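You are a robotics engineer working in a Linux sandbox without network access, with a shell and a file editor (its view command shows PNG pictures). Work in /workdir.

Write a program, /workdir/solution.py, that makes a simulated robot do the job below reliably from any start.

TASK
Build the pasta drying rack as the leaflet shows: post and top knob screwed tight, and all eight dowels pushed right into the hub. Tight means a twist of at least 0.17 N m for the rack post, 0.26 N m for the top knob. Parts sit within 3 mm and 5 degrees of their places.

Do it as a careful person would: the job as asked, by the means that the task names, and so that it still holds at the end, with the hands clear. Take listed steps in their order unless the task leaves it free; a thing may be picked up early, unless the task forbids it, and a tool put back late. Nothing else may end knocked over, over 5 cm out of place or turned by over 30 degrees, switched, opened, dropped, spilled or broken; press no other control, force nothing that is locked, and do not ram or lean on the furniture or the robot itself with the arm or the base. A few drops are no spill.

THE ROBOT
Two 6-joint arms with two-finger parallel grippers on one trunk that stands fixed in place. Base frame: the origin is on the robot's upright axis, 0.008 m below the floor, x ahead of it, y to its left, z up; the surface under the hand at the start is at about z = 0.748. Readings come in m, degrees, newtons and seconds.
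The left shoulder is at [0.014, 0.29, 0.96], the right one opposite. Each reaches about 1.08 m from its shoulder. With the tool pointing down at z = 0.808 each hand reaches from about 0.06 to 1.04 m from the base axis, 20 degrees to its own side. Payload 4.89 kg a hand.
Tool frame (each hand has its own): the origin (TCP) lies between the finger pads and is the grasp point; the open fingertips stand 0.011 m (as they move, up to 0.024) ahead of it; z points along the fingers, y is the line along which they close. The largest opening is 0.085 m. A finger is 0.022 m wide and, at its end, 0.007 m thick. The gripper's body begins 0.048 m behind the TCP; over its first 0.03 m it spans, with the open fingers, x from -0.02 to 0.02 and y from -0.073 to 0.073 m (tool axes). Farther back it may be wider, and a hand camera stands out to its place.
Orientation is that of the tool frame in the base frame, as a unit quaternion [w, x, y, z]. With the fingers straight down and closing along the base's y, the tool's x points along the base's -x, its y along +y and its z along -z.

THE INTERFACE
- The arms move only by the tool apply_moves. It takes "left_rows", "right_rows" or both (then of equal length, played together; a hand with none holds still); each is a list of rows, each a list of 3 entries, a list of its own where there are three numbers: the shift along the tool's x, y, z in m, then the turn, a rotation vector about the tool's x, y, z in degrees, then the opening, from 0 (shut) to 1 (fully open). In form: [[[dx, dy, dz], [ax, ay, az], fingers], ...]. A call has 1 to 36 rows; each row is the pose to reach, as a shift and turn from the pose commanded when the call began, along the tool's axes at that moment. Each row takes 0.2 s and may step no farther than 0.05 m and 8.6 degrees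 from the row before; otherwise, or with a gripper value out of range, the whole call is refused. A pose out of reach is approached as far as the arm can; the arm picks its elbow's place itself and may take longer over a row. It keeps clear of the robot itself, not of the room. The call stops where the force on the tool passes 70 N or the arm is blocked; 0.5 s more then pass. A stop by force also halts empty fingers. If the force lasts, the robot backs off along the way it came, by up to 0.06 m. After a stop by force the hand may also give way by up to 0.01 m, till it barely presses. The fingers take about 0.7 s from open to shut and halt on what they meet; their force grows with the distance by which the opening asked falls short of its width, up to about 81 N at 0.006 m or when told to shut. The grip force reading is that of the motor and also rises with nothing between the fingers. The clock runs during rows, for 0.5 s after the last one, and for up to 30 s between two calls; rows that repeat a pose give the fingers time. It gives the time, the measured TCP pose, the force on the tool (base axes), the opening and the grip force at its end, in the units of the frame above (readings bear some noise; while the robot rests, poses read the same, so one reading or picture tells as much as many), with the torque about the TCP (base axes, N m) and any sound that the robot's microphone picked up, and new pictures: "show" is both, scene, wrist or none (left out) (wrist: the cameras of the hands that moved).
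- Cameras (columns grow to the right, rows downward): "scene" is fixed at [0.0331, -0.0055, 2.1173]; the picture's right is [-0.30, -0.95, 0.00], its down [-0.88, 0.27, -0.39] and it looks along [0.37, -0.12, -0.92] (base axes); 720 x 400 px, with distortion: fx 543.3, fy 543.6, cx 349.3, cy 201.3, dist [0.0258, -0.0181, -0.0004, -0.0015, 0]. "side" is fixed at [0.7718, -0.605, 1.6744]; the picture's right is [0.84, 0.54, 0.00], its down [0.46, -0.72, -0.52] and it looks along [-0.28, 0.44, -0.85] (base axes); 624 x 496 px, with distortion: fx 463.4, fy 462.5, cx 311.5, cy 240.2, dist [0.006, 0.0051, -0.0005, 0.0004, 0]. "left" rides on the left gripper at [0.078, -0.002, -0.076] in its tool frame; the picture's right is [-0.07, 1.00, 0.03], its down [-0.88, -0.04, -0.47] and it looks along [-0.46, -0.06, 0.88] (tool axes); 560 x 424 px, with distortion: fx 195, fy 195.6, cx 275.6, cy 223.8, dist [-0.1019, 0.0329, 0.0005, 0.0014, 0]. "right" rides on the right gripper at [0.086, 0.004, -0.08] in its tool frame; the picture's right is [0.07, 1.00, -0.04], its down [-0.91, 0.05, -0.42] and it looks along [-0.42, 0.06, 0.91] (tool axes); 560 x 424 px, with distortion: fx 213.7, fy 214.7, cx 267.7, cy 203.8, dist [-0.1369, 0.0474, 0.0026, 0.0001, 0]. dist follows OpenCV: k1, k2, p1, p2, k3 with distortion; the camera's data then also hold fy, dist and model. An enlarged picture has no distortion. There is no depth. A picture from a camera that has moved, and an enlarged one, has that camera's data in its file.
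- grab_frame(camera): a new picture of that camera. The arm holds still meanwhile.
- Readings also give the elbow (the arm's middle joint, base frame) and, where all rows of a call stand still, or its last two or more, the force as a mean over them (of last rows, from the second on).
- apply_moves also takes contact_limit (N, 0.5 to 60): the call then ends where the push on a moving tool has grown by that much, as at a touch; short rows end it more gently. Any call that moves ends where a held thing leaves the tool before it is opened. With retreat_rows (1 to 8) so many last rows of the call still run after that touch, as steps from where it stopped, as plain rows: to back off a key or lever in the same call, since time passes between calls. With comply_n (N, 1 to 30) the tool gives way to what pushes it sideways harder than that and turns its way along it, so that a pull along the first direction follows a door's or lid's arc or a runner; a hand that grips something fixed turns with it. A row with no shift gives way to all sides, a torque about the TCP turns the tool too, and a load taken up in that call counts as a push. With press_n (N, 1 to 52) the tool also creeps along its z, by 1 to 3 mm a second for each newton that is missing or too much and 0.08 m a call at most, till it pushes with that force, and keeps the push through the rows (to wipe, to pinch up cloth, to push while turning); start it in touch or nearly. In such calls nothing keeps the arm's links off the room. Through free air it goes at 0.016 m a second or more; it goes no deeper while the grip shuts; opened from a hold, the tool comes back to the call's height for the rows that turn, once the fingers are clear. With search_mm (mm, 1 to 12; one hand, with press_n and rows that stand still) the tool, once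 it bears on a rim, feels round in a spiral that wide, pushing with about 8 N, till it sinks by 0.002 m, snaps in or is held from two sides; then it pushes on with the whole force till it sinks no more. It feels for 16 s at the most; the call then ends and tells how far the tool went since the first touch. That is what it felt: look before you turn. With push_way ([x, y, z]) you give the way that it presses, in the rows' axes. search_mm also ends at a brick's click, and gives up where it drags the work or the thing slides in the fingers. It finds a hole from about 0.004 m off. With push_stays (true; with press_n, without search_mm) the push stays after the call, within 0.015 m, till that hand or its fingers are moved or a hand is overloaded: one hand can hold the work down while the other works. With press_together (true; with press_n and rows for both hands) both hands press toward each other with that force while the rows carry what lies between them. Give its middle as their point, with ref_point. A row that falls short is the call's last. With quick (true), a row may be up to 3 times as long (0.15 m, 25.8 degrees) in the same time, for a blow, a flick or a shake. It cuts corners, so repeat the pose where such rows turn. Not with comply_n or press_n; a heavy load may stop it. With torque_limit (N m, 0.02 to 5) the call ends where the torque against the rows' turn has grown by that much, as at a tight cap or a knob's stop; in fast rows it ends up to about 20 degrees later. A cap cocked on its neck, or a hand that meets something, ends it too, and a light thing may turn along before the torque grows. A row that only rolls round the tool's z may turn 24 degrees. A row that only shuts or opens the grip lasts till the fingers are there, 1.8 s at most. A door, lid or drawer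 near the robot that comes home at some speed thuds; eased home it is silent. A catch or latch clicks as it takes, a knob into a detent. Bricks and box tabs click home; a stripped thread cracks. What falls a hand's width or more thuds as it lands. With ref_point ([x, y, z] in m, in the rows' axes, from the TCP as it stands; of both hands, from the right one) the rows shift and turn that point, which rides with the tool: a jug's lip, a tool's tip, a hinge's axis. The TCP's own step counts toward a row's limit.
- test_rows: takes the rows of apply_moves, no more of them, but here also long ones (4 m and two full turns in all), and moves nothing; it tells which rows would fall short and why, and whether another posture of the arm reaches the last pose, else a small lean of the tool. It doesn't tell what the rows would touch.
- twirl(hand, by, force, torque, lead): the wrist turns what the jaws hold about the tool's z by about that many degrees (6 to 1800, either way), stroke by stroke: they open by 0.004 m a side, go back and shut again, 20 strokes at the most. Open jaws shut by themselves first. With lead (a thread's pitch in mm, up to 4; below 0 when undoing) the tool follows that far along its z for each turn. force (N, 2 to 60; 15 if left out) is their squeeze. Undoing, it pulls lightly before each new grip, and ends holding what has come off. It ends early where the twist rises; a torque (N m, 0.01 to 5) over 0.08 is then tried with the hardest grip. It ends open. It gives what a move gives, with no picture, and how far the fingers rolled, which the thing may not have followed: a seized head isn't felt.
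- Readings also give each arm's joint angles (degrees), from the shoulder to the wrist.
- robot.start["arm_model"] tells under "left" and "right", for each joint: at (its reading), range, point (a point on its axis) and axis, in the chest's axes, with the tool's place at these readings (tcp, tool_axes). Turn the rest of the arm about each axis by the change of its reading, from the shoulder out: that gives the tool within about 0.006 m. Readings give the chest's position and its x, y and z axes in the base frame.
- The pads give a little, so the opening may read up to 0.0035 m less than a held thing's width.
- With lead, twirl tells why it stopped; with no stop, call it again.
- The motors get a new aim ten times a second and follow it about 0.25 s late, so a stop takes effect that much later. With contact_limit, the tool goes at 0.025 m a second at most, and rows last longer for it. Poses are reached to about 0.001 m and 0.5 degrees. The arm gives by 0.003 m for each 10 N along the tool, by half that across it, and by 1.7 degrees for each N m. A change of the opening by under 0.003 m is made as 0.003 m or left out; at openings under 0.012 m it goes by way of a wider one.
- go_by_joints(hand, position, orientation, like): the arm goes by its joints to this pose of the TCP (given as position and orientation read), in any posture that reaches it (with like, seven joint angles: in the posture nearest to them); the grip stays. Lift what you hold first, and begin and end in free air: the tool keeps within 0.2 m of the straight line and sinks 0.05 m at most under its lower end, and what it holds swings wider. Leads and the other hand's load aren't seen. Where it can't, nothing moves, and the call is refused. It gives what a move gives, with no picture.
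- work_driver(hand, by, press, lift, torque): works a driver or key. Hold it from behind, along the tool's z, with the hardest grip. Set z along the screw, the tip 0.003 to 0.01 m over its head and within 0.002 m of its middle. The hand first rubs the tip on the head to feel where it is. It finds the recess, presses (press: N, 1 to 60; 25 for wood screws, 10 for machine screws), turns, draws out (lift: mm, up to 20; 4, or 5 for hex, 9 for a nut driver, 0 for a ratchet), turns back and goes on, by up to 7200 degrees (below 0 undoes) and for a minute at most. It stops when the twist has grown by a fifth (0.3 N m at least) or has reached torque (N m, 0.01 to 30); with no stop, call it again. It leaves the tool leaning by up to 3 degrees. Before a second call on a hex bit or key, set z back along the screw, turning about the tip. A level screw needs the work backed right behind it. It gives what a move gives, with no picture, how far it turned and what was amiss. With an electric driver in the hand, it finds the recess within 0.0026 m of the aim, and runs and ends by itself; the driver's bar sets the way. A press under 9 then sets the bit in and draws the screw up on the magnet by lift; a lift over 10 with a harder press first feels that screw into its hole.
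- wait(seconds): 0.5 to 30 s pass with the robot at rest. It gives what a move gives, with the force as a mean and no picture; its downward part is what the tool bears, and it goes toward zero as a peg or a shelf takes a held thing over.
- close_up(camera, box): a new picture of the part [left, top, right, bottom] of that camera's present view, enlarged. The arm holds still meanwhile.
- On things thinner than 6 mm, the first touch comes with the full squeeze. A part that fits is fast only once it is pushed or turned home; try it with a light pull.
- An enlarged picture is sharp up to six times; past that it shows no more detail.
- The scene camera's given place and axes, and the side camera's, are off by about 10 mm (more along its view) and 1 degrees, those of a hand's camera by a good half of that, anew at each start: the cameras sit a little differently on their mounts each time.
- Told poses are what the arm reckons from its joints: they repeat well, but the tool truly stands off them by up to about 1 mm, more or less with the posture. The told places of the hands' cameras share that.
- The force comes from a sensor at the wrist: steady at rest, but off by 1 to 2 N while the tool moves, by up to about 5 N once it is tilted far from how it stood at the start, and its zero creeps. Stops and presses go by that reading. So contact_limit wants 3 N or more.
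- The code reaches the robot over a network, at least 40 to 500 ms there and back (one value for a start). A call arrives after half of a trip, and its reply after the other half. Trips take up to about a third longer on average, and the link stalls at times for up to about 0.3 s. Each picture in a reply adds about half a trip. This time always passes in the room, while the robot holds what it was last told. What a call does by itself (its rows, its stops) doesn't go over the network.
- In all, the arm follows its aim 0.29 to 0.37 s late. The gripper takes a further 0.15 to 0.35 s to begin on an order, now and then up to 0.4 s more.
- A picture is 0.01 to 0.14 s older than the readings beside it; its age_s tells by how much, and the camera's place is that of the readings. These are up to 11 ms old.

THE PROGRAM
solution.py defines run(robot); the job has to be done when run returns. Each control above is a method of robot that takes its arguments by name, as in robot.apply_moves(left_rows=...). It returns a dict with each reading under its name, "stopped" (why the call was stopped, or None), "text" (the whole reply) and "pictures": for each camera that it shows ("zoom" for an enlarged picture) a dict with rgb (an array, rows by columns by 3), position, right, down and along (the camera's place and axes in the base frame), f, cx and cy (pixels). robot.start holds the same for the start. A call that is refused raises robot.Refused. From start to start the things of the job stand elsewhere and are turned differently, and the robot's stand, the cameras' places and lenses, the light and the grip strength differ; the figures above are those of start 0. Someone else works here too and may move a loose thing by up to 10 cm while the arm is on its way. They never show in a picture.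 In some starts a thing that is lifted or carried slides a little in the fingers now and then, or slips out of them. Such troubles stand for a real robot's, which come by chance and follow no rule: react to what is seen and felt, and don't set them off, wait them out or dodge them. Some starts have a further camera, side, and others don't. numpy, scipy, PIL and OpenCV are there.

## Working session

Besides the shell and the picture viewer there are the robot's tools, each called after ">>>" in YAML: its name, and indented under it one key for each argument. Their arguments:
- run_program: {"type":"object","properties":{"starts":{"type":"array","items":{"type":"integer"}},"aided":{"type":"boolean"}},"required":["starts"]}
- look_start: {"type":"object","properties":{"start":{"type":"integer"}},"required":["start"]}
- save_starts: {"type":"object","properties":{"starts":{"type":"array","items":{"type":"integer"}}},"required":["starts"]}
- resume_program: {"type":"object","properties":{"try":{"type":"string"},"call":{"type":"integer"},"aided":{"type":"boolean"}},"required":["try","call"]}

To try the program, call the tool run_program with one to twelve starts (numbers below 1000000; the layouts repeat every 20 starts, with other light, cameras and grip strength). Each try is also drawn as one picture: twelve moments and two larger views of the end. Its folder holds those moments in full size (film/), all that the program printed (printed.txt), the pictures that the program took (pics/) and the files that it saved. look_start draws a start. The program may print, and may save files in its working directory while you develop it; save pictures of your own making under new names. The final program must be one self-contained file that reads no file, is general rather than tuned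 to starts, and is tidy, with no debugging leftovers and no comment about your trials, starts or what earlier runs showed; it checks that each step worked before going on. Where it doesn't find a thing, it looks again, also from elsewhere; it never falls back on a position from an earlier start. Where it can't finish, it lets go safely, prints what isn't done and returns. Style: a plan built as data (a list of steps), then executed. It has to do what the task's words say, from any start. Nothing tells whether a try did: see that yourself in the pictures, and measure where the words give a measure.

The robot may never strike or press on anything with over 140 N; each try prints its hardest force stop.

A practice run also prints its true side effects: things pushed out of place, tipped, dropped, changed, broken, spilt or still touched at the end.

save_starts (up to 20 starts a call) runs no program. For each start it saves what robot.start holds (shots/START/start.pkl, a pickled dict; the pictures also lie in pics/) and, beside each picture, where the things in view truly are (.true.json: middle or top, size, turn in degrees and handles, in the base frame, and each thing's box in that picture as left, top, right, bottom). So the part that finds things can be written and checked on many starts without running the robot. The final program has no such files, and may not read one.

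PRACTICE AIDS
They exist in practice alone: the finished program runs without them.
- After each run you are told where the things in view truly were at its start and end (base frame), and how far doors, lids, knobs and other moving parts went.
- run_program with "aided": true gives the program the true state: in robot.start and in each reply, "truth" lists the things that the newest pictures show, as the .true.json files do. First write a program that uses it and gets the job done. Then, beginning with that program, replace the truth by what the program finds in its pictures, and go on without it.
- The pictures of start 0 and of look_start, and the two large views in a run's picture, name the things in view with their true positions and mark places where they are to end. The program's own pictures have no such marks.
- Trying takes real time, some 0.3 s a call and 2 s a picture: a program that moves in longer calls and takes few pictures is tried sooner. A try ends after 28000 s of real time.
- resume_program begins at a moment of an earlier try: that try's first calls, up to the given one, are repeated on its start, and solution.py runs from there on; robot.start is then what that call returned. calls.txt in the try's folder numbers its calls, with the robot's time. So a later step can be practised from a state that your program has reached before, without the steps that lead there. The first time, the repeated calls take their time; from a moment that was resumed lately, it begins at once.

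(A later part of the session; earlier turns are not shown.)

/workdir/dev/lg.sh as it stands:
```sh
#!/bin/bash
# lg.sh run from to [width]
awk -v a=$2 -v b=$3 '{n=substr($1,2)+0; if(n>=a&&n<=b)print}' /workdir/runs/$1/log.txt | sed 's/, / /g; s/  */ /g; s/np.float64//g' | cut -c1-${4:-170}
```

>>> run_program:
  starts: [100,101]
  aided: true

```text
start 100: the program ran to its end; ended at 1133 s after 680 calls; force stops 0; side effects: none; picture: runs/022_start100/film.png
truly, at the start (base frame, m): marble foot middle [0.659, -0.197, 0.765], turned 9.0 degrees; rack hub middle [0.574, -0.019, 0.77], turned -90.0 degrees; drying dowel middle [0.656, 0.264, 0.774], turned -134.0 degrees; drying dowel middle [0.626, 0.228, 0.774], turned -134.0 degrees; drying dowel middle [0.595, 0.192, 0.774], turned -134.0 degrees; drying dowel middle [0.558, 0.164, 0.774], turned -134.0 degrees; drying dowel middle [0.439, -0.394, 0.774], turned -71.0 degrees; drying dowel middle [0.458, -0.438, 0.774], turned -71.0 degrees; drying dowel middle [0.466, -0.483, 0.774], turned -71.0 degrees; drying dowel middle [0.484, -0.526, 0.774], turned -71.0 degrees; rack post middle [0.455, -0.06, 0.784], turned 18.0 degrees; top knob middle [0.634, -0.382, 0.766], turned 11.0 degrees; dowel cradle middle [0.462, -0.46, 0.76], turned -71.0 degrees; balsamic bottle middle [0.73, -0.597, 0.824], turned 98.0 degrees; post cradle middle [0.448, -0.034, 0.764], turned 18.0 degrees; tumbler middle [0.577, -0.676, 0.794], turned 122.0 degrees
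truly, at the end (base frame, m): marble foot middle [0.661, -0.193, 0.765], turned 3.0 degrees; rack hub middle [0.661, -0.194, 1.032], turned -59.0 degrees; drying dowel middle [0.608, -0.105, 1.024], turned -149.0 degrees; drying dowel middle [0.751, -0.14, 1.024], turned 121.0 degrees; drying dowel middle [0.714, -0.283, 1.024], turned 30.0 degrees; drying dowel middle [0.572, -0.247, 1.023], turned -59.0 degrees; drying dowel middle [0.561, -0.167, 1.022], turned 75.0 degrees; drying dowel middle [0.637, -0.295, 1.02], turned 166.0 degrees; drying dowel middle [0.687, -0.093, 1.021], turned -14.0 degrees; drying dowel middle [0.763, -0.221, 1.023], turned -105.0 degrees; rack post middle [0.661, -0.193, 0.917], turned 173.0 degrees; top knob middle [0.661, -0.193, 1.072], turned -40.0 degrees; dowel cradle middle [0.462, -0.46, 0.76], turned -71.0 degrees
Trying to screw the top knob tight: the knob's thread does not come to an end
The rack is built.

start 101: the program ran to its end; ended at 1192 s after 607 calls; force stops 0; side effects: none; picture: runs/022_start101/film.png
truly, at the start (base frame, m): marble foot middle [0.706, -0.052, 0.75], turned -69.0 degrees; rack hub middle [0.644, 0.095, 0.754], turned -97.0 degrees; drying dowel middle [0.653, 0.303, 0.758], turned -127.0 degrees; drying dowel middle [0.63, 0.267, 0.758], turned -127.0 degrees; drying dowel middle [0.607, 0.231, 0.758], turned -127.0 degrees; drying dowel middle [0.577, 0.201, 0.758], turned -127.0 degrees; drying dowel middle [0.641, -0.341, 0.758], turned -55.0 degrees; drying dowel middle [0.668, -0.374, 0.758], turned -55.0 degrees; drying dowel middle [0.688, -0.413, 0.758], turned -55.0 degrees; drying dowel middle [0.714, -0.446, 0.758], turned -55.0 degrees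; rack post middle [0.482, -0.075, 0.767], turned 171.0 degrees; top knob middle [0.565, -0.215, 0.751], turned -65.0 degrees; dowel cradle middle [0.678, -0.394, 0.745], turned -55.0 degrees; dowel cradle middle [0.617, 0.25, 0.745], turned -127.0 degrees; spray bottle middle [0.868, -0.303, 0.869], turned 26.0 degrees; post cradle middle [0.485, -0.051, 0.749], turned -9.0 degrees
truly, at the end (base frame, m): marble foot middle [0.706, -0.05, 0.75], turned -178.0 degrees; rack hub middle [0.706, -0.05, 0.993], turned 133.0 degrees; drying dowel middle [0.702, -0.144, 0.984], turned -2.0 degrees; drying dowel middle [0.612, -0.046, 0.984], turned -92.0 degrees; drying dowel middle [0.801, -0.053, 0.983], turned 88.0 degrees; drying dowel middle [0.71, 0.045, 0.984], turned 178.0 degrees; drying dowel middle [0.637, -0.114, 0.985], turned -47.0 degrees; drying dowel middle [0.776, 0.015, 0.984], turned 133.0 degrees; drying dowel middle [0.77, -0.119, 0.984], turned 43.0 degrees; drying dowel middle [0.642, 0.02, 0.984], turned -137.0 degrees; rack post middle [0.706, -0.05, 0.889], turned 3.0 degrees; top knob middle [0.706, -0.05, 1.03], turned 76.0 degrees
The rack is built.
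```

```bash
cd /workdir && grep -v '^\[[0-9]* [0-9]*s\]     ' runs/022_start100/log.txt | grep -v twist | sed 's/, / /g; s/  */ /g; s/np.float64//g' | cut -c1-170
```

```text
[0 0s] == STEP 0 find the parts real 0
[0 0s] route right 3 crowding 13.59 ends [13.59 0. ]
[10 18s] spots {'post': [(648 274)] 'hub': [(576 -14)] 'dowel': [(614 236) (460 -488) (584 200) (446 -392) (548 172) (494 -526) (464 -438) (678 174)] 'knob': [(634 -384)]
[15 31s] route left 3 crowding 8.26 ends [0.038 8.262]
[17 36s] route left 3 crowding 8.44 ends [8.439 0.039]
[22 44s] calibrated left [-1.322 3.224 -1.494] s 1.0811 foot at [ 659 -197 765] ax [0. 0. 1.] sup 1.00 err [ 0.1 -0.4 0.3] true yaw 9.0 tilt 0
[35 67s] calibrated right [ 1.764 -0.652 -5.749] s 1.0816 foot at [ 659 -197 766] ax [0. 0. 1.] sup 1.00 err [ 0.3 -0.2 1.1] true yaw 9.0 tilt 0
[35 67s] spots {'post': [(442 -34)] 'hub': [(574 -20)] 'dowel': [(438 -394) (464 -486) (456 -440) (558 164) (626 228) (482 -530) (594 192) (656 262)] 'knob': [(634 -384)]
[35 67s] == STEP 1 put the top knob where the dowels will not overhang it real 49
[38 76s] locate knob at [ 635 -381 767] ax [-0.001 -0. 1. ] sup 1.00 err [0.6 0.6 1.3] true yaw 11.0 tilt 0
[38 76s] grasp cost 0.06 right z [ 0. 0. -1.]
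[44 87s] fetched right w 0.0387 in_hand [ 0.075 0. 33.522] [ 0.003 -0. -1. ]
[46 94s] note ["stopped in row 22 (right hand): the force on the tool changed by as much as was asked; the commanded pose now lies on the row's line as far along as "]
[51 100s] locate knob at [ 660 -500 767] ax [-0.001 -0.002 1. ] sup 1.00 err [0.5 0.6 1.2] true yaw -2.0 tilt 0
[51 100s] == STEP 2 stand the post on the foot's stud real 67
[54 105s] locate post at [455 -60 784] ax [ 0.308 -0.951 -0.006] sup 0.99 err [0.3 0. 0.2] true yaw 18.0 tilt 90
[54 105s] grasp cost 0.05 right z [-0.18 0.55 -0.82]
[60 118s] fetched right w 0.032 in_hand [79.902 0. 63.483] [-0.822 0. -0.57 ]
[62 123s] load post at [ 589 -224 953] ax [-0.009 -0.004 1. ] sup 1.00 err [ 0.3 0.4 -0.1] true yaw 24.0 tilt 1 in_hand [79.738 0.47 65.825] [-0.816 -0.005 -0.578]
[63 123s] rack right foot at [ 659 -196 766] ax [ 0. -0. 1.] sup 1.00 err [-0.2 0.5 1.1] true yaw 9.0 tilt 0 yaw 0.0
[66 129s] note ["stopped in row 9 (right hand): the force on the tool changed by as much as was asked; the commanded pose now lies on the row's line as far along as t"]
[68 132s] == STEP 3 screw the post tight real 84
[70 137s] rack right post at [ 659 -197 923] ax [-0. 0. 1.] sup 0.90 err [0.3 0.1 0.7] true yaw 24.0 tilt 0 yaw 0.0
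[71 140s] stance right tilt 0 -180 150
[98 194s] screw_down turned 1290.0
[106 206s] tighten 0.6948223609849586
[108 209s] == STEP 4 slide the hub onto the post real 130
[111 212s] locate hub at [574 -18 771] ax [-0.001 -0.001 1. ] sup 0.93 err [0.5 0.9 1.1] true yaw -90.0 tilt 0
[111 212s] grasp cost 0.89 left z [ 0.36 -0.3 -0.88]
[118 232s] fetched left w 0.0387 in_hand [18.47 0. 50.003] [-0.468 0. -0.883]
[120 236s] load hub at [ 604 -249 1109] ax [-0.014 0.009 1. ] sup 0.84 err [0. 0.2 0.3] true yaw -101.0 tilt 1 in_hand [19.571 0.128 49.892] [-0.453 -0.002 -0.892]
[121 236s] rack left post at [ 660 -198 917] ax [0. 0.001 1. ] sup 0.88 err [ 1.2 -0.2 -0.4] true yaw 174.0 tilt 0 yaw 0.0
[126 250s] note ["stopped in row 6 (left hand): the force on the tool changed by as much as was asked; the commanded pose now lies on the row's line as far along as th"]
[128 253s] == STEP 5 push dowel 1 into the hub real 162
[130 255s] rack left hub at [ 660 -198 1032] ax [0.001 0.002 1. ] sup 0.89 err [ 0. 0. -0.1] true yaw -101.0 tilt 0 yaw -11.4
[131 258s] stance left tilt 20 -70 80
[134 262s] rack right hub at [ 660 -198 1033] ax [ 0.001 -0.001 1. ] sup 0.94 err [0.5 0.2 0.8] true yaw -101.0 tilt 0 yaw -11.6
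[135 262s] rack left hub at [ 660 -198 1032] ax [0.001 0.001 1. ] sup 0.85 err [ 0.2 0.1 -0. ] true yaw -101.0 tilt 0 yaw -11.2
[135 262s] team way 40 offset [0.255 0.118 0.811]
[142 272s] rack left hub at [ 660 -198 1032] ax [0.002 0.002 1. ] sup 0.88 err [ 0.2 0.2 -0. ] true yaw -95.0 tilt 0 yaw -4.7
[145 275s] locate dowel at [ 458 -438 774] ax [0.948 0.32 0.011] sup 1.00 err [ 0.2 -0.4 -0.3] true yaw -71.0 tilt 90
[145 275s] grasp cost 0.05 right z [-0.4 -0.14 -0.91]
[151 290s] fetched right w 0.0127 in_hand [-97.73 0. 64.112] [ 0.901 0. -0.433]
[153 297s] rack left hub at [ 660 -198 1032] ax [0.001 0.002 1. ] sup 0.83 err [ 0.3 0.1 -0. ] true yaw -95.0 tilt 0 yaw -4.7
[156 298s] load dowel at [ 550 -292 1025] ax [-0.771 -0.637 0.005] sup 0.99 err [0.2 0. 1.7] true yaw 130.0 tilt 90 in_hand [-97.788 -1.089 63.849] [ 0.9 0.01 -0.435]
[179 331s] pushed 26.7 of 25.8 sliding 39 home True
[180 331s] load dowel at [ 583 -264 1025] ax [-0.762 -0.648 -0.01 ] sup 0.93 err [0.9 0.5 1.9] true yaw 131.0 tilt 90 in_hand [-98.79 -1.002 61.507] [ 0.91 0.01 -0.415]
[182 334s] == STEP 6 push dowel 2 into the hub real 247
[190 350s] rack left hub at [ 661 -196 1032] ax [-0.003 0.004 1. ] sup 0.82 err [0.5 0. 0.2] true yaw -5.0 tilt 0 yaw 85.3
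[193 353s] locate dowel at [ 439 -394 774] ax [0.948 0.318 0.018] sup 1.00 err [ 0.4 0.1 -0.4] true yaw -71.0 tilt 90
[193 353s] grasp cost 0.05 right z [-0.4 -0.13 -0.91]
[199 368s] fetched right w 0.0127 in_hand [-97.68 -0. 63.885] [ 0.901 0. -0.434]
[201 375s] rack left hub at [ 661 -196 1032] ax [0. 0.005 1. ] sup 0.78 err [ 0.7 -0. -0.2] true yaw -5.0 tilt 0 yaw 85.5
[204 377s] load dowel at [ 550 -291 1025] ax [-0.761 -0.649 0.004] sup 1.00 err [0.3 0.2 0.9] true yaw 131.0 tilt 90 in_hand [-97.612 -0.617 63.766] [ 0.9 0.004 -0.435]
[227 410s] pushed 26.3 of 25.5 sliding 40 home True
[228 410s] load dowel at [ 583 -263 1026] ax [-0.763 -0.647 -0.006] sup 0.96 err [0.3 0.3 2. ] true yaw 131.0 tilt 89 in_hand [-99.043 -0.659 61.212] [ 0.909 0.005 -0.417
[230 414s] == STEP 7 push dowel 3 into the hub real 331
[238 429s] rack left hub at [ 660 -195 1032] ax [0.001 0.002 1. ] sup 0.84 err [ 0.4 0.2 -0.1] true yaw 87.0 tilt 0 yaw 177.0
[241 432s] locate dowel at [ 467 -483 773] ax [0.948 0.319 0.015] sup 1.00 err [ 0.8 -0.2 -0.7] true yaw -71.0 tilt 90
[241 432s] grasp cost 0.05 right z [-0.4 -0.13 -0.91]
[247 446s] fetched right w 0.0127 in_hand [-97.091 0. 64.805] [ 0.898 -0. -0.44 ]
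[249 454s] rack left hub at [ 660 -194 1032] ax [-0.003 0.006 1. ] sup 0.82 err [-0.1 0.5 0.1] true yaw 87.0 tilt 0 yaw 177.1
[252 456s] load dowel at [ 553 -292 1025] ax [-0.744 -0.668 0.002] sup 1.00 err [ 0.6 -0.1 1.2] true yaw 132.0 tilt 90 in_hand [-97.332 -0.48 64.514] [ 0.897 0.003 -0.443
[274 487s] pushed 26.6 of 25.7 sliding 38 home True
[275 487s] load dowel at [ 584 -264 1025] ax [-0.744 -0.669 -0.016] sup 0.97 err [0.4 0.5 2.4] true yaw 132.0 tilt 90 in_hand [-99.235 -0.335 61.804] [ 0.908 0.003 -0.42 
[277 490s] == STEP 8 push dowel 4 into the hub real 433
[285 505s] rack left hub at [ 659 -193 1033] ax [-0.002 0.019 1. ] sup 0.82 err [0.3 0. 0.7] true yaw 179.0 tilt 1 yaw -91.2
[287 506s] rack left hub at [ 659 -193 1033] ax [-0. 0.014 1. ] sup 0.83 err [-0.1 0.1 0.7] true yaw 175.0 tilt 1 yaw -94.4
[290 509s] locate dowel at [ 485 -526 774] ax [0.948 0.319 0.016] sup 1.00 err [ 0.9 -0.3 -0.3] true yaw -71.0 tilt 90
[290 509s] grasp cost 0.05 right z [-0.4 -0.13 -0.91]
[296 524s] fetched right w 0.0127 in_hand [-97.101 0. 64.084] [ 0.899 -0. -0.437]
[298 531s] rack left hub at [ 659 -193 1033] ax [-0.002 0.016 1. ] sup 0.80 err [-0.1 -0.1 0.6] true yaw 175.0 tilt 1 yaw -94.4
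[301 533s] load dowel at [ 549 -288 1026] ax [-0.766 -0.643 0.008] sup 0.99 err [-0.4 -0.2 1.2] true yaw 130.0 tilt 90 in_hand [-96.573 -0.674 64.087] [ 0.898 0.006 -0.44
[323 565s] pushed 24.7 of 25.8 sliding 40 home True
[324 565s] load dowel at [ 581 -261 1026] ax [-0.763 -0.647 0.005] sup 0.97 err [0.7 0.2 2.3] true yaw 131.0 tilt 89 in_hand [-98.199 -1.066 62.581] [ 0.906 0.009 -0.424]
[326 568s] == STEP 9 push dowel 5 into the hub real 535
[331 580s] rack right hub at [ 661 -191 1033] ax [-0.001 0. 1. ] sup 0.83 err [0.1 0.5 1. ] true yaw 179.0 tilt 0 yaw -91.1
[334 585s] stance right tilt 0 -190 140
[337 592s] rack left hub at [ 661 -192 1032] ax [0.001 0.002 1. ] sup 0.92 err [ 0.4 -0.4 -0.1] true yaw 179.0 tilt 0 yaw -90.6
[338 592s] rack right hub at [ 661 -192 1033] ax [-0. -0. 1.] sup 0.90 err [0.1 0.3 1. ] true yaw 179.0 tilt 0 yaw -91.0
[338 592s] team way -56 offset [ 0.278 -0.7 -1.107]
[346 606s] rack right hub at [ 661 -191 1033] ax [-0. 0.001 1. ] sup 0.89 err [0.3 0.7 0.9] true yaw -145.0 tilt 0 yaw -55.8
[349 610s] locate dowel at [558 164 773] ax [-0.714 0.7 -0.009] sup 1.00 err [ 0.5 0. -0.7] true yaw -134.0 tilt 90
[349 610s] grasp cost 0.07 left z [ 0.3 -0.3 -0.91]
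[355 621s] fetched left w 0.0127 in_hand [-98.151 -0. 60.998] [ 0.911 0. -0.413]
[357 624s] rack right hub at [ 661 -191 1033] ax [-0. 0.001 1. ] sup 0.90 err [0.2 0.7 0.9] true yaw -145.0 tilt 0 yaw -55.9
[360 626s] load dowel at [ 580 -71 1023] ax [-0.567 0.824 0.002] sup 0.88 err [ 0.1 -0.3 0.5] true yaw -146.0 tilt 90 in_hand [-98.258 0.24 61.288] [ 0.908 -0.002 -0.42 ]
[370 641s] pushed 4.0 of 25.2 sliding 0 home False
[371 641s] load dowel at [ 592 -89 1024] ax [-0.564 0.826 0.007] sup 0.94 err [ 0.5 -0.6 3.2] true yaw -146.0 tilt 93 in_hand [-98.751 1.323 60.94 ] [ 0.906 -0.009 -0.423
[373 643s] rack right hub at [ 661 -191 1033] ax [-0.003 0.009 1. ] sup 0.88 err [0.5 0.9 1.1] true yaw -146.0 tilt 1 yaw -56.1
[376 645s] load dowel at [ 580 -71 1017] ax [-0.553 0.831 0.057] sup 0.78 err [ 0.2 -0.2 0.1] true yaw -146.0 tilt 93 in_hand [-94.301 0.747 69.686] [ 0.879 -0.005 -0.477
[379 647s] load dowel at [ 580 -71 1022] ax [-0.554 0.832 -0.008] sup 0.83 err [0.2 0.1 0.2] true yaw -147.0 tilt 90 in_hand [-94.471 0.428 69.322] [ 0.88 -0.005 -0.474]
[401 679s] pushed 26.1 of 25.6 sliding 40 home True
[402 679s] load dowel at [ 604 -107 1025] ax [-0.561 0.828 0.005] sup 0.91 err [ 0. -0.8 0.8] true yaw -146.0 tilt 91 in_hand [-94.497 0.302 68.962] [ 0.88 -0.004 -0.475]
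[404 682s] == STEP 10 push dowel 6 into the hub real 676
[411 697s] rack right hub at [ 661 -193 1033] ax [-0.005 0.004 1. ] sup 0.83 err [0.7 0.5 1.1] true yaw 125.0 tilt 0 yaw -145.8
[414 701s] locate dowel at [595 192 773] ax [-0.714 0.7 -0.011] sup 1.00 err [-0.3 0.1 -0.9] true yaw -134.0 tilt 90
[414 701s] grasp cost 0.07 left z [ 0.3 -0.3 -0.91]
[420 712s] fetched left w 0.0127 in_hand [-98.262 0. 61.15 ] [ 0.912 -0. -0.41 ]
[422 715s] rack right hub at [ 661 -193 1033] ax [-0.004 0.005 1. ] sup 0.84 err [0.8 0.4 1.1] true yaw 125.0 tilt 0 yaw -145.9
[425 717s] load dowel at [ 580 -73 1022] ax [-0.571 0.821 -0.016] sup 0.79 err [ 0.2 -0. 0.2] true yaw -145.0 tilt 89 in_hand [-99.197 1.421 60.397] [ 0.915 -0.009 -0.402
[448 750s] pushed 26.3 of 25.6 sliding 40 home True
[449 750s] load dowel at [ 603 -107 1026] ax [-0.561 0.828 -0.011] sup 0.91 err [ 0.2 -0.4 1.7] true yaw -146.0 tilt 91 in_hand [-100.007 1.087 56.84 ] [ 0.923 -0.007 -0.
[451 754s] == STEP 11 push dowel 7 into the hub real 771
[458 769s] rack right hub at [ 661 -193 1033] ax [0.009 0.001 1. ] sup 0.88 err [ 0.1 -0.1 1.1] true yaw 34.0 tilt 1 yaw 123.7
[461 773s] locate dowel at [626 228 773] ax [-0.714 0.7 -0.007] sup 1.00 err [-0.3 0.4 -0.7] true yaw -134.0 tilt 90
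[461 773s] grasp cost 0.07 left z [ 0.3 -0.3 -0.91]
[467 784s] fetched left w 0.0127 in_hand [-98.293 -0. 61.445] [ 0.909 0. -0.416]
[469 788s] rack right hub at [ 661 -193 1033] ax [ 0.002 -0.002 1. ] sup 0.89 err [-0. 0.8 1. ] true yaw 34.0 tilt 0 yaw 123.6
[472 790s] load dowel at [ 581 -73 1023] ax [-0.554 0.832 0.006] sup 0.87 err [ 1. -0.3 0. ] true yaw -146.0 tilt 91 in_hand [-98.926 0.632 61.985] [ 0.909 -0.002 -0.417]
[492 819s] pushed 24.5 of 25.5 sliding 40 home True
[493 819s] load dowel at [ 604 -106 1028] ax [-0.559 0.829 -0.037] sup 0.89 err [ 1.5 -0.3 3.9] true yaw -146.0 tilt 91 in_hand [-102.292 1.675 54.555] [ 0.93 -0.008 -0.3
[495 822s] == STEP 12 push dowel 8 into the hub real 863
[502 836s] rack right hub at [ 660 -193 1033] ax [-0.004 0.002 1. ] sup 0.86 err [-0. -0. 1.2] true yaw -56.0 tilt 0 yaw 33.2
[505 840s] locate dowel at [656 264 774] ax [-0.715 0.699 -0.004] sup 1.00 err [ 0.3 -0.2 -0.4] true yaw -134.0 tilt 90
[505 840s] grasp cost 0.07 left z [ 0.3 -0.3 -0.91]
[511 852s] fetched left w 0.0127 in_hand [-99.038 -0. 61.625] [ 0.911 0. -0.413]
[513 855s] rack right hub at [ 660 -193 1033] ax [-0.004 0.002 1. ] sup 0.88 err [0.4 0.7 1.1] true yaw -57.0 tilt 0 yaw 33.1
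[516 857s] load dowel at [ 581 -72 1023] ax [-0.547 0.837 -0.01 ] sup 0.88 err [ 0.8 -0.4 -0.1] true yaw -147.0 tilt 90 in_hand [-99.475 0.079 61.393] [ 0.912 0.001 -0.41
[536 887s] pushed 26.4 of 25.6 sliding 37 home True
[537 887s] load dowel at [ 604 -108 1021] ax [-0.544 0.839 0.014] sup 0.94 err [-0.1 -0.6 -1.6] true yaw -147.0 tilt 90 in_hand [-98.523 -0.588 63.306] [ 0.908 0.005 -0.4
[539 890s] == STEP 13 let go of the hub real 958
[541 894s] == STEP 14 start the top knob on its thread real 961
[545 902s] locate knob at [ 661 -501 767] ax [-0.001 -0.002 1. ] sup 0.96 err [0.6 0.5 1.3] true yaw -2.0 tilt 0
[545 902s] grasp cost 0.29 right z [ 0.17 -0.02 -0.98]
[551 915s] fetched right w 0.0384 in_hand [ 4.537 0. 35.327] [-0.174 -0. -0.985]
[553 919s] load knob at [ 719 -240 1106] ax [-0.007 0.003 1. ] sup 0.75 err [-0.1 0.6 0.9] true yaw 64.0 tilt 0 in_hand [ 4.135 -0.176 36.431] [-0.171 0.005 -0.985]
[554 919s] rack right hub at [ 661 -194 1033] ax [ 0.001 -0.001 1. ] sup 0.91 err [0.5 0.5 1.1] true yaw -57.0 tilt 0 yaw 32.9
[557 924s] note ["stopped in row 6 (right hand): the force on the tool changed by as much as was asked; the commanded pose now lies on the row's line as far along as t"]
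[565 939s] == STEP 15 screw the top knob tight real 1002
[567 944s] rack right knob at [ 661 -193 1082] ax [ 0. -0. 1.] sup 0.76 err [0. 0.7 1.4] true yaw -106.0 tilt 0 yaw 32.9
[568 947s] stance right tilt 0 -180 150
[650 1081s] PRINT Trying to screw the top knob tight: the knob's thread does not come to an end
[661 1101s] spots {'post': [] 'hub': [] 'dowel': [] 'knob': []}
[661 1101s] == STEP 15 screw the top knob tight real 1156
[663 1104s] rack right knob at [ 661 -193 1073] ax [ 0. -0. 1.] sup 0.76 err [0. 0.5 1.3] true yaw -17.0 tilt 0 yaw 32.9
[664 1106s] stance right tilt 0 -180 150
[669 1115s] screw_down turned 2620
[677 1127s] tighten 0.7654682394888317
[679 1130s] == STEP 16 take the hands away real 1181
[680 1133s] PRINT The rack is built.
[680 1133s] END real 1183
```

View /workdir/runs/022_start100/film.png

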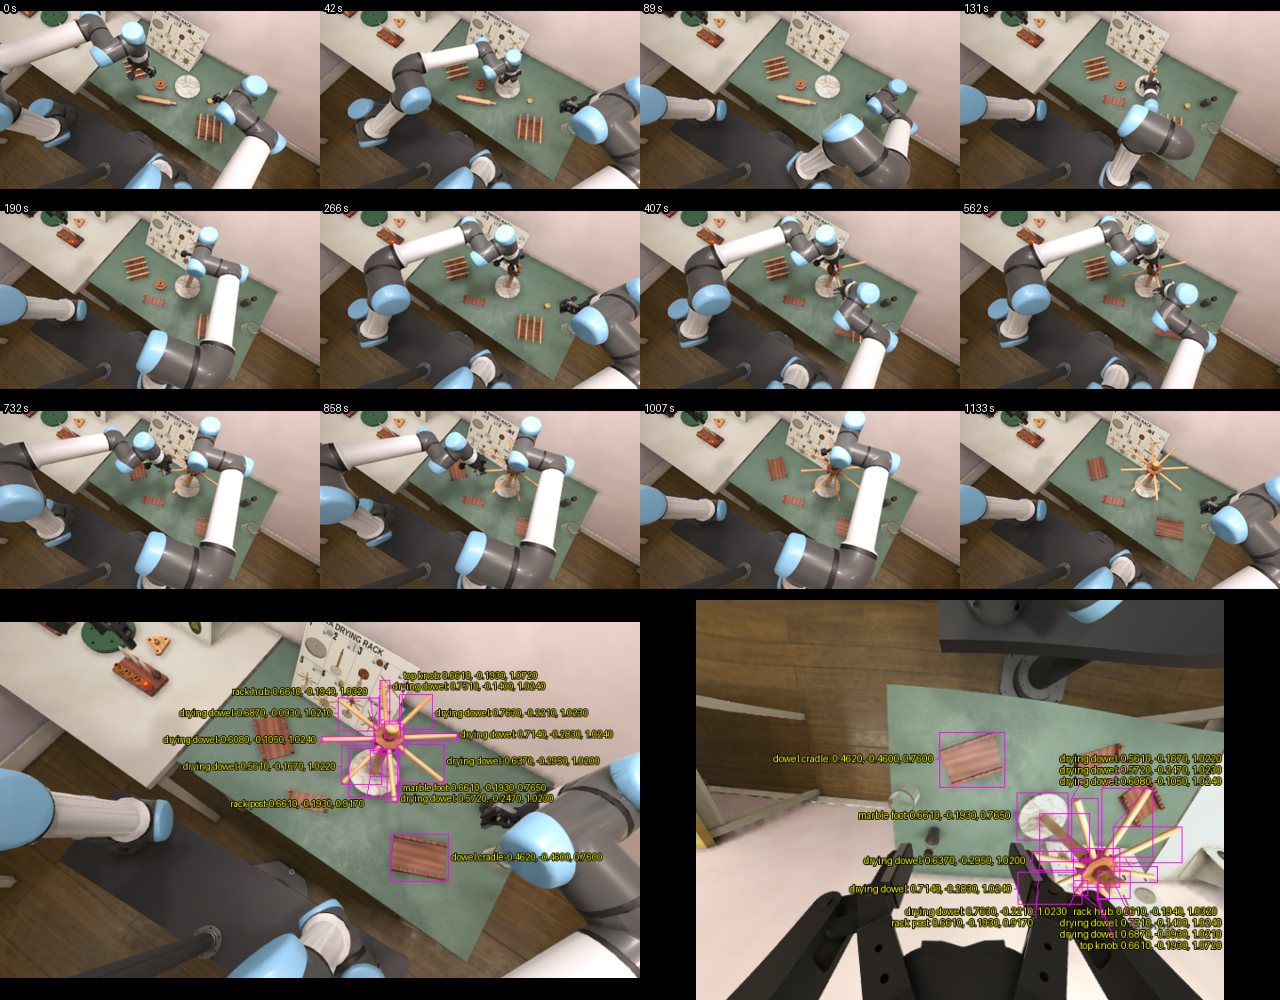

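```bash
cd /workdir && ls runs/022_start100 && ls runs/022_start100/pics | head -8 && dev/lg.sh 022_start100 70 107 120 | grep -v ' r 3 ' ; echo; dev/lg.sh 022_start100 555 680 150
```

```text
calls.txt
film
film.png
fits
log.txt
pics
printed.txt
room.png
solution.py
state
000_left.json
000_left.png
000_right.json
000_right.png
000_scene.json
000_scene.png
000_side.json
000_side.png
[70 137s] rack right post at [ 659 -197 923] ax [-0. 0. 1.] sup 0.90 err [0.3 0.1 0.7] true yaw 24.0 tilt 0 yaw 0.0
[71 140s] stance right tilt 0 -180 150
[75 149s] twist -0.01 at -180.0 [-0.4 0.8 0.1]
[80 162s] twist -0.01 at -180.0 [-0.2 0.6 -0.1]
[85 175s] twist 0.03 at -180.0 [-0.6 0.3 -0.2]
[90 185s] twist 0.02 at -10.0 [-4.4 -1.5 -0.2]
[91 186s] twist -0.00 at -30.0 [-4.2 0.1 -0.4]
[92 187s] twist 0.02 at -50.0 [-5. 0.4 -0.6]
[93 188s] twist -0.01 at -70.0 [-4.4 0.3 -0.1]
[94 189s] twist 0.01 at -90.0 [-4.2 0.7 -0.3]
[95 190s] twist 0.02 at -110.0 [-2.6 1.5 -0.4]
[96 191s] twist 0.09 at -130.0 [-1.4 2.3 -0.3]
[97 192s] twist 0.47 at -150.0 [0. 0.1 0. ]
[98 194s] twist 0.39 at -150.0 [ 1. -0.1 -0.6]
[98 194s] screw_down turned 1290.0
[99 195s] grip r 1 [0.6596 -0.1973 1.0196] Z [ 0. -0.1] F [0.2 -0.2 -0.4] T [0.01 0.02 0.0] w 0.0464 0.1
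[100 198s] swing_to r 8 [0.6596 -0.1973 1.0197] Z [-0.1 0.2] F [-0.1 -0.6 0.6] T [0.09 -0.03 0.0] w 0.0464 0.0
[102 200s] grip r 1 [0.6597 -0.1974 1.0199] Z [ 0.1 -0.1] F [0.2 -0.3 0.1] T [0.0 -0.03 0.0] w 0.0324 33.6
[103 202s] twist 0.69 at 16.3 [-1. 0. 11.3]
[104 203s] twist 0.69 at 15.3 [-1.2 0. 11.8]
[106 206s] grip r 1 [0.6601 -0.197 1.0197] Z [ 0.1 -0.2] F [0.2 -0.2 0.3] T [0.02 0.01 0.0] w 0.0464 0.0
[106 206s] tighten 0.6948223609849586

[555 921s] follow r 4 [0.6603 -0.1944 1.1209] Z [5.9 7.8] F [0.5 -0.8 -0.7] T [0.11 0.05 0.02] w 0.0384 33.5
[556 922s] follow r 2 [0.6603 -0.1947 1.1063] Z [5.8 7.7] F [0.5 -0.7 0.1] T [0.08 0.08 0.05] w 0.0384 33.4
[557 924s] note ["stopped in row 6 (right hand): the force on the tool changed by as much as was asked; the commanded pose now lies on the row's line 
[557 924s] feel r 13 [0.66 -0.1949 1.1006] Z [5.9 7.7] F [-2.1 -0.2 -0.5] T [-0.01 0.01 0.04] w 0.0384 33.8
[558 929s] swing_to r 22 [0.6621 -0.1918 1.1] Z [-4.6 -8.7] F [-3.3 -2.5 3.7] T [0.17 0.05 0.01] w 0.0384 33.6
[559 931s] follow r 2 [0.6621 -0.1918 1.1] Z [-4.7 -8.7] F [-3.1 -2.4 1.7] T [0.18 0.04 0.01] w 0.0384 33.6
[560 932s] weigh r 3 [0.6621 -0.1918 1.1] Z [-4.7 -8.7] F [-2.7 -2.6 1.7] T [0.2 0.09 0.0] w 0.0384 33.4
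[561 934s] follow r 4 [0.6622 -0.1917 1.1] Z [-4.7 -8.7] F [-2.1 -1.8 -4.4] T [0.18 0.01 0.0] w 0.0384 33.6
[562 935s] weigh r 3 [0.6622 -0.1918 1.1] Z [-4.7 -8.7] F [-2.3 -1.8 -4.6] T [0.17 -0.01 0.0] w 0.0384 33.5
[563 937s] follow r 4 [0.6621 -0.1918 1.1] Z [-4.7 -8.7] F [-3.0 -2.4 1.6] T [0.18 0.05 -0.01] w 0.0384 33.7
[564 938s] grip r 1 [0.6626 -0.1911 1.0999] Z [-4.6 -8.8] F [0.1 -1.1 0.5] T [0.16 0.0 -0.01] w 0.0588 0.1
[565 939s] draw_back r 3 [0.6629 -0.1915 1.1546] Z [-4.7 -8.7] F [0.5 -1.1 0.2] T [0.16 0.06 -0.02] w 0.0588 0.1
[565 939s] == STEP 15 screw the top knob tight real 1002
[567 944s] rack right knob at [ 661 -193 1082] ax [ 0. -0. 1.] sup 0.76 err [0. 0.7 1.4] true yaw -106.0 tilt 0 yaw 32.9
[568 947s] stance right tilt 0 -180 150
[572 957s] twist 0.03 at -180.0 [0.2 0.3 0.4]
[577 969s] twist 0.04 at -180.0 [ 0.6 0.3 -0.4]
[582 982s] twist 0.03 at -180.0 [ 0.1 -0.1 0.9]
[587 995s] twist 0.04 at -180.0 [ 0.2 -0.3 -0.4]
[592 1006s] twist 0.06 at -60.0 [-0.8 0.5 -0. ]
[593 1007s] twist 0.05 at -80.0 [-0.4 1.2 0.1]
[594 1008s] twist 0.06 at -100.0 [-0.2 1. -0.4]
[595 1010s] twist 0.06 at -120.0 [ 0. 0.4 -0. ]
[596 1011s] twist 0.04 at -140.0 [-0.2 0.5 -0.3]
[597 1012s] twist 0.04 at -160.0 [-0. 0.4 0.2]
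[598 1013s] twist 0.05 at -180.0 [-0.4 -0.4 -0.4]
[603 1023s] twist 0.03 at 130.0 [-0.2 -0.3 -0.2]
[604 1024s] twist 0.02 at 110.0 [-0.3 -0.4 0. ]
[605 1025s] twist 0.04 at 90.0 [-0.4 0.2 0. ]
[606 1026s] twist 0.02 at 70.0 [-0.2 -0.2 -0.2]
[607 1027s] twist 0.03 at 50.0 [-0.5 0.1 0. ]
[608 1028s] twist 0.03 at 30.0 [-0.9 -0.2 0.2]
[609 1029s] twist 0.04 at 10.0 [-0.5 -0.2 -0.2]
[610 1030s] twist 0.04 at -10.0 [-1.1 0.1 2.7]
[611 1031s] twist 0.00 at -30.0 [-2.3 -1.2 2.7]
[612 1032s] twist 0.04 at -50.0 [-1. -0.1 2.8]
[613 1033s] twist 0.02 at -70.0 [-1.3 1.9 2.6]
[614 1034s] twist 0.03 at -90.0 [-0.1 0.5 3.1]
[615 1035s] twist 0.05 at -110.0 [0.1 0.2 2.8]
[616 1036s] twist 0.02 at -130.0 [0.3 0.6 3. ]
[617 1037s] twist 0.03 at -150.0 [-0.2 0. 3.2]
[618 1038s] twist 0.04 at -170.0 [0.5 0.2 3.2]
[619 1039s] twist 0.03 at -180.0 [0.1 0.2 3.2]
[624 1049s] twist 0.01 at 130.0 [ 0.2 -0.2 2.9]
[625 1050s] twist 0.01 at 110.0 [ 0.4 -0.8 3.3]
[626 1051s] twist 0.02 at 90.0 [ 0.6 -0.6 3.2]
[627 1052s] twist 0.01 at 70.0 [0.2 0.4 3. ]
[628 1053s] twist 0.00 at 50.0 [-0.2 -0.2 3.3]
[629 1054s] twist 0.01 at 30.0 [-2.4 -1.2 3.3]
[630 1055s] twist 0.02 at 10.0 [-2.4 -1.5 3.2]
[631 1056s] twist 0.02 at -10.0 [-1.8 -1.5 3.5]
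[632 1057s] twist 0.01 at -30.0 [-0. 0.1 3.6]
[633 1058s] twist -0.00 at -50.0 [-0.6 0.2 3.1]
[634 1059s] twist 0.02 at -70.0 [0.2 0.1 2.8]
[635 1060s] twist -0.00 at -90.0 [-0.2 0.4 3.4]
[636 1061s] twist -0.00 at -110.0 [-1.2 2. 2.5]
[637 1062s] twist 0.02 at -130.0 [-0.4 0.2 3.2]
[638 1063s] twist 0.01 at -150.0 [0.8 0.6 3.5]
[639 1064s] twist 0.00 at -170.0 [0.6 0.8 3. ]
[640 1065s] twist 0.01 at -180.0 [0.2 0.8 3.5]
[645 1076s] twist 0.02 at 130.0 [ 0.6 -0.6 0.3]
[646 1077s] twist 0.03 at 110.0 [ 0.5 -0.6 0. ]
[647 1078s] twist 0.02 at 90.0 [ 0.1 -0.8 -0.1]
[648 1079s] twist 0.03 at 70.0 [-0.1 -0.8 0.2]
[649 1080s] twist 0.04 at 50.0 [-2.6 -1.8 0. ]
[650 1081s] twist 0.04 at 30.0 [-0.8 -0.8 0. ]
[650 1081s] PRINT Trying to screw the top knob tight: the knob's thread does not come to an end
[661 1101s] spots {'post': [] 'hub': [] 'dowel': [] 'knob': []}
[661 1101s] == STEP 15 screw the top knob tight real 1156
[663 1104s] rack right knob at [ 661 -193 1073] ax [ 0. -0. 1.] sup 0.76 err [0. 0.5 1.3] true yaw -17.0 tilt 0 yaw 32.9
[664 1106s] stance right tilt 0 -180 150
[668 1113s] twist 0.49 at 130.0 [-0.2 -0.1 0.2]
[669 1115s] twist 0.39 at 130.0 [-0.2 0.1 0.2]
[669 1115s] screw_down turned 2620
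[670 1116s] grip r 1 [0.6613 -0.1934 1.0889] Z [0.1 0.1] F [0.8 -0.4 0.5] T [0.07 0.09 0.01] w 0.0528 0.0
[671 1118s] swing_to r 6 [0.6613 -0.1935 1.0881] Z [ 0.2 -0.2] F [0.7 -0.4 0.5] T [0.06 0.09 -0.01] w 0.0528 0.1
[672 1120s] weigh r 3 [0.6613 -0.1935 1.0885] Z [ 0.2 -0.2] F [0.7 -0.6 0.5] T [0.09 0.09 -0.01] w 0.0528 0.1
[673 1122s] grip r 1 [0.661 -0.1931 1.0887] Z [ 0.1 -0.1] F [-0.2 -0.2 0.2] T [0.1 0.02 0.0] w 0.0384 33.2
[674 1123s] follow r 3 [0.6609 -0.193 1.0887] Z [ 0.3 -0.1] F [-0.5 -1.0 12.8] T [0.03 0.21 0.73] w 0.0384 33.3
[674 1123s] twist 0.74 at 15.0 [-1.2 -0.5 12.3]
[675 1125s] follow r 3 [0.6609 -0.1931 1.0887] Z [ 0.2 -0.2] F [-0.1 -0.7 12.6] T [-0.19 0.13 0.78] w 0.0384 33.6
[675 1125s] twist 0.79 at 14.0 [-0.8 -0.2 12.1]
[676 1126s] follow r 3 [0.6611 -0.1931 1.0887] Z [ 0.3 -0.1] F [0.9 -0.2 0.7] T [-0.21 -0.07 0.51] w 0.0384 34.0
[677 1127s] grip r 1 [0.6612 -0.1932 1.0887] Z [0. 0.3] F [0.7 -0.8 0.5] T [0.11 0.1 0.02] w 0.0528 0.0
[677 1127s] tighten 0.7654682394888317
[679 1130s] == STEP 16 take the hands away real 1181
[680 1133s] PRINT The rack is built.
[680 1133s] END real 1183
```

```bash
cd /workdir && grep -E 'STEP|tighten|screw_down|pushed|route|stance|note' runs/022_start101/log.txt | sed 's/, / /g; s/  */ /g; s/np.float64//g' | cut -c1-150
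```

```text
[0 0s] == STEP 0 find the parts real 0
[0 0s] route right 3 crowding 5.82 ends [5.817 0. ]
[35 73s] == STEP 1 put the top knob where the dowels will not overhang it real 50
[46 105s] note ["stopped in row 22 (right hand): the force on the tool changed by as much as was asked; the commanded pose now lies on the row's line 
[51 110s] == STEP 2 stand the post on the foot's stud real 69
[66 146s] note ["stopped in row 11 (right hand): the force on the tool changed by as much as was asked; the commanded pose now lies on the row's line 
[68 150s] == STEP 3 screw the post tight real 89
[71 158s] stance right tilt 0 -180 160
[101 225s] screw_down turned 1350.0
[115 252s] tighten 0.24114907124197701
[120 262s] screw_down turned 1370.0
[134 287s] tighten 0.3750903498333713
[136 291s] == STEP 4 slide the hub onto the post real 176
[155 336s] note ["stopped in row 4 (left hand): the force on the tool changed by as much as was asked; the commanded pose now lies on the row's line a
[157 340s] == STEP 5 push dowel 1 into the hub real 211
[161 352s] stance right tilt 0 -180 150
[197 417s] pushed 23.4 of 22.9 sliding 10 home True
[200 421s] == STEP 6 push dowel 2 into the hub real 281
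[235 487s] pushed 24.1 of 23.7 sliding 12 home True
[238 491s] == STEP 7 push dowel 3 into the hub real 356
[274 558s] pushed 24.6 of 24.1 sliding 11 home True
[277 562s] == STEP 8 push dowel 4 into the hub real 447
[311 626s] pushed 24.0 of 23.6 sliding 9 home True
[314 630s] == STEP 9 push dowel 5 into the hub real 544
[321 646s] stance left tilt 0 -140 190
[359 714s] pushed 23.9 of 23.4 sliding 10 home True
[362 718s] == STEP 10 push dowel 6 into the hub real 654
[396 782s] pushed 24.0 of 23.8 sliding 11 home True
[399 786s] == STEP 11 push dowel 7 into the hub real 751
[434 851s] pushed 23.2 of 23.3 sliding 9 home True
[456 884s] pushed 25.2 of 23.9 sliding 9 home True
[459 889s] == STEP 12 push dowel 8 into the hub real 912
[494 956s] pushed 24.0 of 23.4 sliding 13 home True
[497 960s] == STEP 13 let go of the hub real 1022
[499 963s] == STEP 14 start the top knob on its thread real 1024
[516 999s] note ["stopped in row 7 (right hand): the force on the tool changed by as much as was asked; the commanded pose now lies on the row's line 
[524 1017s] == STEP 15 screw the top knob tight real 1068
[528 1027s] stance right tilt 0 -180 160
[571 1123s] screw_down turned 1970
[585 1148s] tighten 0.3800270353520263
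[590 1158s] screw_down turned 1990
[604 1184s] tighten 0.45064556796441435
[606 1187s] == STEP 16 take the hands away real 1250
```

```bash
cd /workdir && dev/lg.sh 022_start101 98 135 140 | grep -v 'follow r'; echo;  dev/lg.sh 022_start101 512 528 150; dev/lg.sh 022_start101 565 607 150 | grep -v 'follow r'
```

```text
[98 221s] twist 0.04 at -130.0 [ 0.4 -0. 0.1]
[99 222s] twist 0.08 at -150.0 [ 0.4 -0.6 0.2]
[100 224s] twist 0.20 at -170.0 [ 0.4 -0.2 0.1]
[101 225s] twist 0.14 at -170.0 [ 0.2 -0.2 0. ]
[101 225s] screw_down turned 1350.0
[102 227s] grip r 1 [0.7054 -0.0509 0.9831] Z [ 0. -0.1] F [0.1 -0.1 0.1] T [0.02 0.02 -0.01] w 0.0437 0.0
[103 230s] swing_to r 9 [0.7054 -0.051 0.9833] Z [0.3 0.1] F [-0.3 0.4 0.1] T [-0.06 -0.03 0.0] w 0.0437 0.1
[104 232s] weigh r 3 [0.7054 -0.051 0.9831] Z [0.3 0.1] F [0.0 0.5 0.3] T [-0.07 0.02 -0.01] w 0.0437 0.0
[105 233s] grip r 1 [0.7053 -0.051 0.9832] Z [0.3 0.1] F [-0.5 0.8 0.2] T [-0.08 -0.01 0.0] w 0.0297 37.1
[106 235s] twist 0.25 at 16.3 [-1.4 -1. 11.1]
[107 237s] twist 0.24 at 14.6 [-1.6 -1.2 11.5]
[108 238s] twist 0.24 at 12.8 [-1.6 -1. 11.6]
[109 240s] twist 0.18 at 11.0 [-1.8 -1.2 11.7]
[110 242s] twist 0.24 at 8.7 [-0.2 0.4 10.8]
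[111 244s] twist 0.14 at 6.9 [-1.2 -1. 9.5]
[112 245s] twist 0.17 at 4.3 [-0.2 1.2 8.8]
[113 247s] twist 0.22 at 2.0 [0.2 0.6 9.5]
[115 252s] grip r 1 [0.7056 -0.0513 0.9829] Z [0.2 0.2] F [-0.3 0.6 0.1] T [-0.08 -0.04 -0.01] w 0.0432 0.1
[115 252s] tighten 0.24114907124197701
[119 260s] twist 0.20 at 140.0 [-0.2 0. 0.2]
[120 262s] twist 0.17 at 140.0 [-0.4 0.2 0.2]
[120 262s] screw_down turned 1370.0
[121 263s] grip r 1 [0.7056 -0.0513 0.9826] Z [0.2 0.1] F [-0.3 0.2 0.3] T [-0.02 -0.03 0.01] w 0.0437 0.1
[122 266s] swing_to r 6 [0.7057 -0.0514 0.9826] Z [ 0.1 -0.2] F [-0.3 0.4 0.2] T [-0.04 -0.03 -0.01] w 0.0437 0.0
[123 267s] weigh r 3 [0.7057 -0.0514 0.9827] Z [ 0.1 -0.2] F [-0.2 0.2 -0.1] T [-0.03 -0.02 -0.01] w 0.0437 0.0
[124 270s] grip r 1 [0.7055 -0.0512 0.9827] Z [ 0. -0.1] F [-1.1 1.1 0.1] T [0.0 0.01 0.0] w 0.0297 36.4
[125 271s] twist 0.23 at 16.3 [-1.6 -0.4 19.2]
[126 273s] twist 0.20 at 14.5 [-2.4 -0.9 18.2]
[127 275s] twist 0.08 at 12.4 [-2.6 -0.4 18.2]
[128 276s] twist 0.09 at 9.3 [-1.2 1.6 16. ]
[129 278s] twist 0.22 at 6.4 [-1.8 -0.8 16.2]
[130 280s] twist 0.31 at 4.4 [-0.8 1. 14. ]
[131 282s] twist 0.36 at 3.2 [ 1. 1. 14.6]
[132 283s] twist 0.39 at 2.2 [-1.4 -0.7 15. ]
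[134 287s] grip r 1 [0.7054 -0.0511 0.9823] Z [0.1 0.1] F [0.2 0.1 0.0] T [-0.01 0.03 -0.01] w 0.0432 0.0
[134 287s] tighten 0.3750903498333713

[512 990s] rack right hub at [706 -50 995] ax [ 0. -0.003 1. ] sup 0.87 err [-0.1 -0.2 1.7] true yaw -141.0 tilt 0 yaw -50.5
[513 994s] follow r 4 [0.7071 -0.0484 1.0764] Z [-2.1 -3.5] F [0.1 0.0 0.7] T [0.04 0.0 -0.02] w 0.0352 37.0
[514 995s] follow r 2 [0.7075 -0.0484 1.06] Z [-2.1 -4.1] F [0.0 -0.2 0.8] T [0.06 -0.01 0.01] w 0.0352 37.1
[515 997s] follow r 2 [0.7075 -0.0484 1.0601] Z [-2.1 -4.1] F [0.0 -0.3 0.7] T [0.08 -0.02 0.01] w 0.0352 37.0
[516 999s] note ["stopped in row 7 (right hand): the force on the tool changed by as much as was asked; the commanded pose now lies on the row's line 
[516 999s] feel r 13 [0.7073 -0.0484 1.0549] Z [-2.1 -4.1] F [0.0 -0.3 1.6] T [0.08 -0.01 0.01] w 0.0352 37.1
[517 1004s] swing_to r 22 [0.7052 -0.0525 1.0548] Z [1.1 4.4] F [0.5 -0.4 6.2] T [-0.08 -0.09 -0.02] w 0.0352 37.2
[518 1006s] follow r 2 [0.7053 -0.0526 1.0548] Z [1.1 4.7] F [0.0 0.4 4.4] T [-0.07 -0.09 -0.02] w 0.0352 37.3
[519 1008s] weigh r 3 [0.7053 -0.0526 1.0548] Z [1.1 4.7] F [0.0 0.4 4.0] T [-0.06 -0.08 -0.02] w 0.0352 36.3
[520 1010s] follow r 4 [0.7053 -0.0526 1.0569] Z [1.1 4.7] F [-0.9 0.6 -0.2] T [-0.06 -0.13 -0.03] w 0.0352 37.0
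[521 1011s] weigh r 3 [0.7053 -0.0526 1.0569] Z [1.1 4.7] F [-0.5 0.8 -0.1] T [-0.09 -0.08 -0.02] w 0.0352 36.6
[522 1013s] follow r 4 [0.7053 -0.0525 1.0548] Z [1.1 4.7] F [-0.7 0.4 1.9] T [-0.04 -0.13 -0.02] w 0.0352 37.2
[523 1015s] grip r 1 [0.7053 -0.0526 1.0539] Z [1.4 4.3] F [-0.9 0.2 0.3] T [-0.01 -0.12 -0.02] w 0.0557 0.1
[524 1017s] draw_back r 3 [0.7052 -0.0525 1.1097] Z [1.2 4.6] F [-0.9 0.5 0.2] T [-0.04 -0.13 -0.01] w 0.0557 0.1
[524 1017s] == STEP 15 screw the top knob tight real 1068
[526 1022s] rack right knob at [ 706 -50 1037] ax [-0. -0. 1.] sup 0.73 err [ 0.1 -0. 1.5] true yaw 154.0 tilt 0 yaw -50.5
[528 1027s] stance right tilt 0 -180 160
[566 1116s] twist 0.02 at 140.0 [ 0.5 0.3 -0.2]
[567 1117s] twist 0.04 at 120.0 [ 0.4 0.7 -0. ]
[568 1119s] twist 0.02 at 100.0 [ 0.5 0.9 -0.1]
[569 1120s] twist 0.10 at 80.0 [ 0.5 1.3 -0.2]
[570 1121s] twist 0.22 at 60.0 [-0.4 0.3 -0. ]
[571 1123s] twist 0.17 at 60.0 [-0.6 0.1 -0.1]
[571 1123s] screw_down turned 1970
[572 1125s] grip r 1 [0.7058 -0.0501 1.0457] Z [0.2 0. ] F [-0.7 -0.2 0.6] T [0.04 -0.1 -0.02] w 0.0497 0.0
[573 1127s] swing_to r 2 [0.7058 -0.0501 1.0458] Z [ 0.2 -0.2] F [-0.6 -0.4 0.7] T [0.07 -0.07 -0.01] w 0.0497 0.1
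[574 1128s] weigh r 3 [0.7058 -0.0501 1.0458] Z [ 0.2 -0.2] F [-1.0 0.0 0.8] T [0.03 -0.12 -0.01] w 0.0497 0.0
[575 1131s] grip r 1 [0.7059 -0.0502 1.0459] Z [ 0.3 -0. ] F [-0.3 0.0 1.1] T [0.08 -0.09 -0.01] w 0.0352 36.6
[576 1133s] twist 0.38 at 15.0 [-0.1 0.2 11.4]
[577 1135s] twist 0.38 at 10.0 [-0.2 0.2 11. ]
[578 1136s] twist 0.37 at 5.0 [-0.6 -0.7 11.4]
[579 1138s] twist 0.35 at 0.0 [-0.8 0.5 10.6]
[580 1140s] twist 0.40 at -5.0 [ 0.5 0.2 10.4]
[581 1142s] twist 0.32 at -10.0 [0. 1.2 8.6]
[582 1143s] twist 0.26 at -15.0 [-1. -0.5 9. ]
[583 1145s] twist 0.31 at -20.0 [1.6 0.4 8.4]
[585 1148s] grip r 1 [0.7065 -0.0501 1.0452] Z [0.2 0.1] F [-0.7 0.3 0.9] T [-0.03 -0.09 -0.01] w 0.0497 0.0
[585 1148s] tighten 0.3800270353520263
[589 1157s] twist 0.21 at 140.0 [ 0. -0.6 0.1]
[590 1158s] twist 0.16 at 140.0 [ 0. -0.4 0. ]
[590 1158s] screw_down turned 1990
[591 1160s] grip r 1 [0.7064 -0.05 1.0456] Z [0.2 0.1] F [-0.4 -0.2 0.8] T [0.04 -0.05 -0.02] w 0.0497 0.0
[592 1162s] swing_to r 6 [0.7064 -0.0501 1.0457] Z [ 0.2 -0.2] F [0.1 0.2 0.7] T [-0.01 0.02 -0.02] w 0.0497 0.0
[593 1164s] weigh r 3 [0.7064 -0.0501 1.0458] Z [ 0.3 -0. ] F [0.0 0.1 0.4] T [0.01 0.02 -0.01] w 0.0497 0.0
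[594 1166s] grip r 1 [0.7061 -0.0499 1.0461] Z [ 0.3 -0. ] F [-0.7 0.7 1.1] T [-0.03 -0.01 -0.01] w 0.0352 36.2
[595 1168s] twist 0.17 at 15.0 [-1.6 0.8 19.4]
[596 1169s] twist 0.42 at 10.0 [-1.4 0. 18. ]
[597 1171s] twist 0.46 at 5.0 [-0.6 0.6 16.8]
[598 1173s] twist 0.45 at 0.0 [-1.4 1. 15.4]
[599 1174s] twist 0.34 at -5.0 [ 0. -1.2 14.4]
[600 1176s] twist 0.41 at -10.0 [-0.8 1.2 14.2]
[601 1178s] twist 0.34 at -15.0 [ 0.6 0. 13.4]
[602 1179s] twist 0.37 at -20.0 [ 0.2 -1.6 13. ]
[604 1184s] grip r 1 [0.707 -0.0501 1.0415] Z [0.6 0.2] F [-0.6 -0.1 0.7] T [0.03 -0.08 -0.01] w 0.0497 0.0
[604 1184s] tighten 0.45064556796441435
[606 1187s] == STEP 16 take the hands away real 1250
[607 1191s] PRINT The rack is built.
[607 1191s] END real 1252
```

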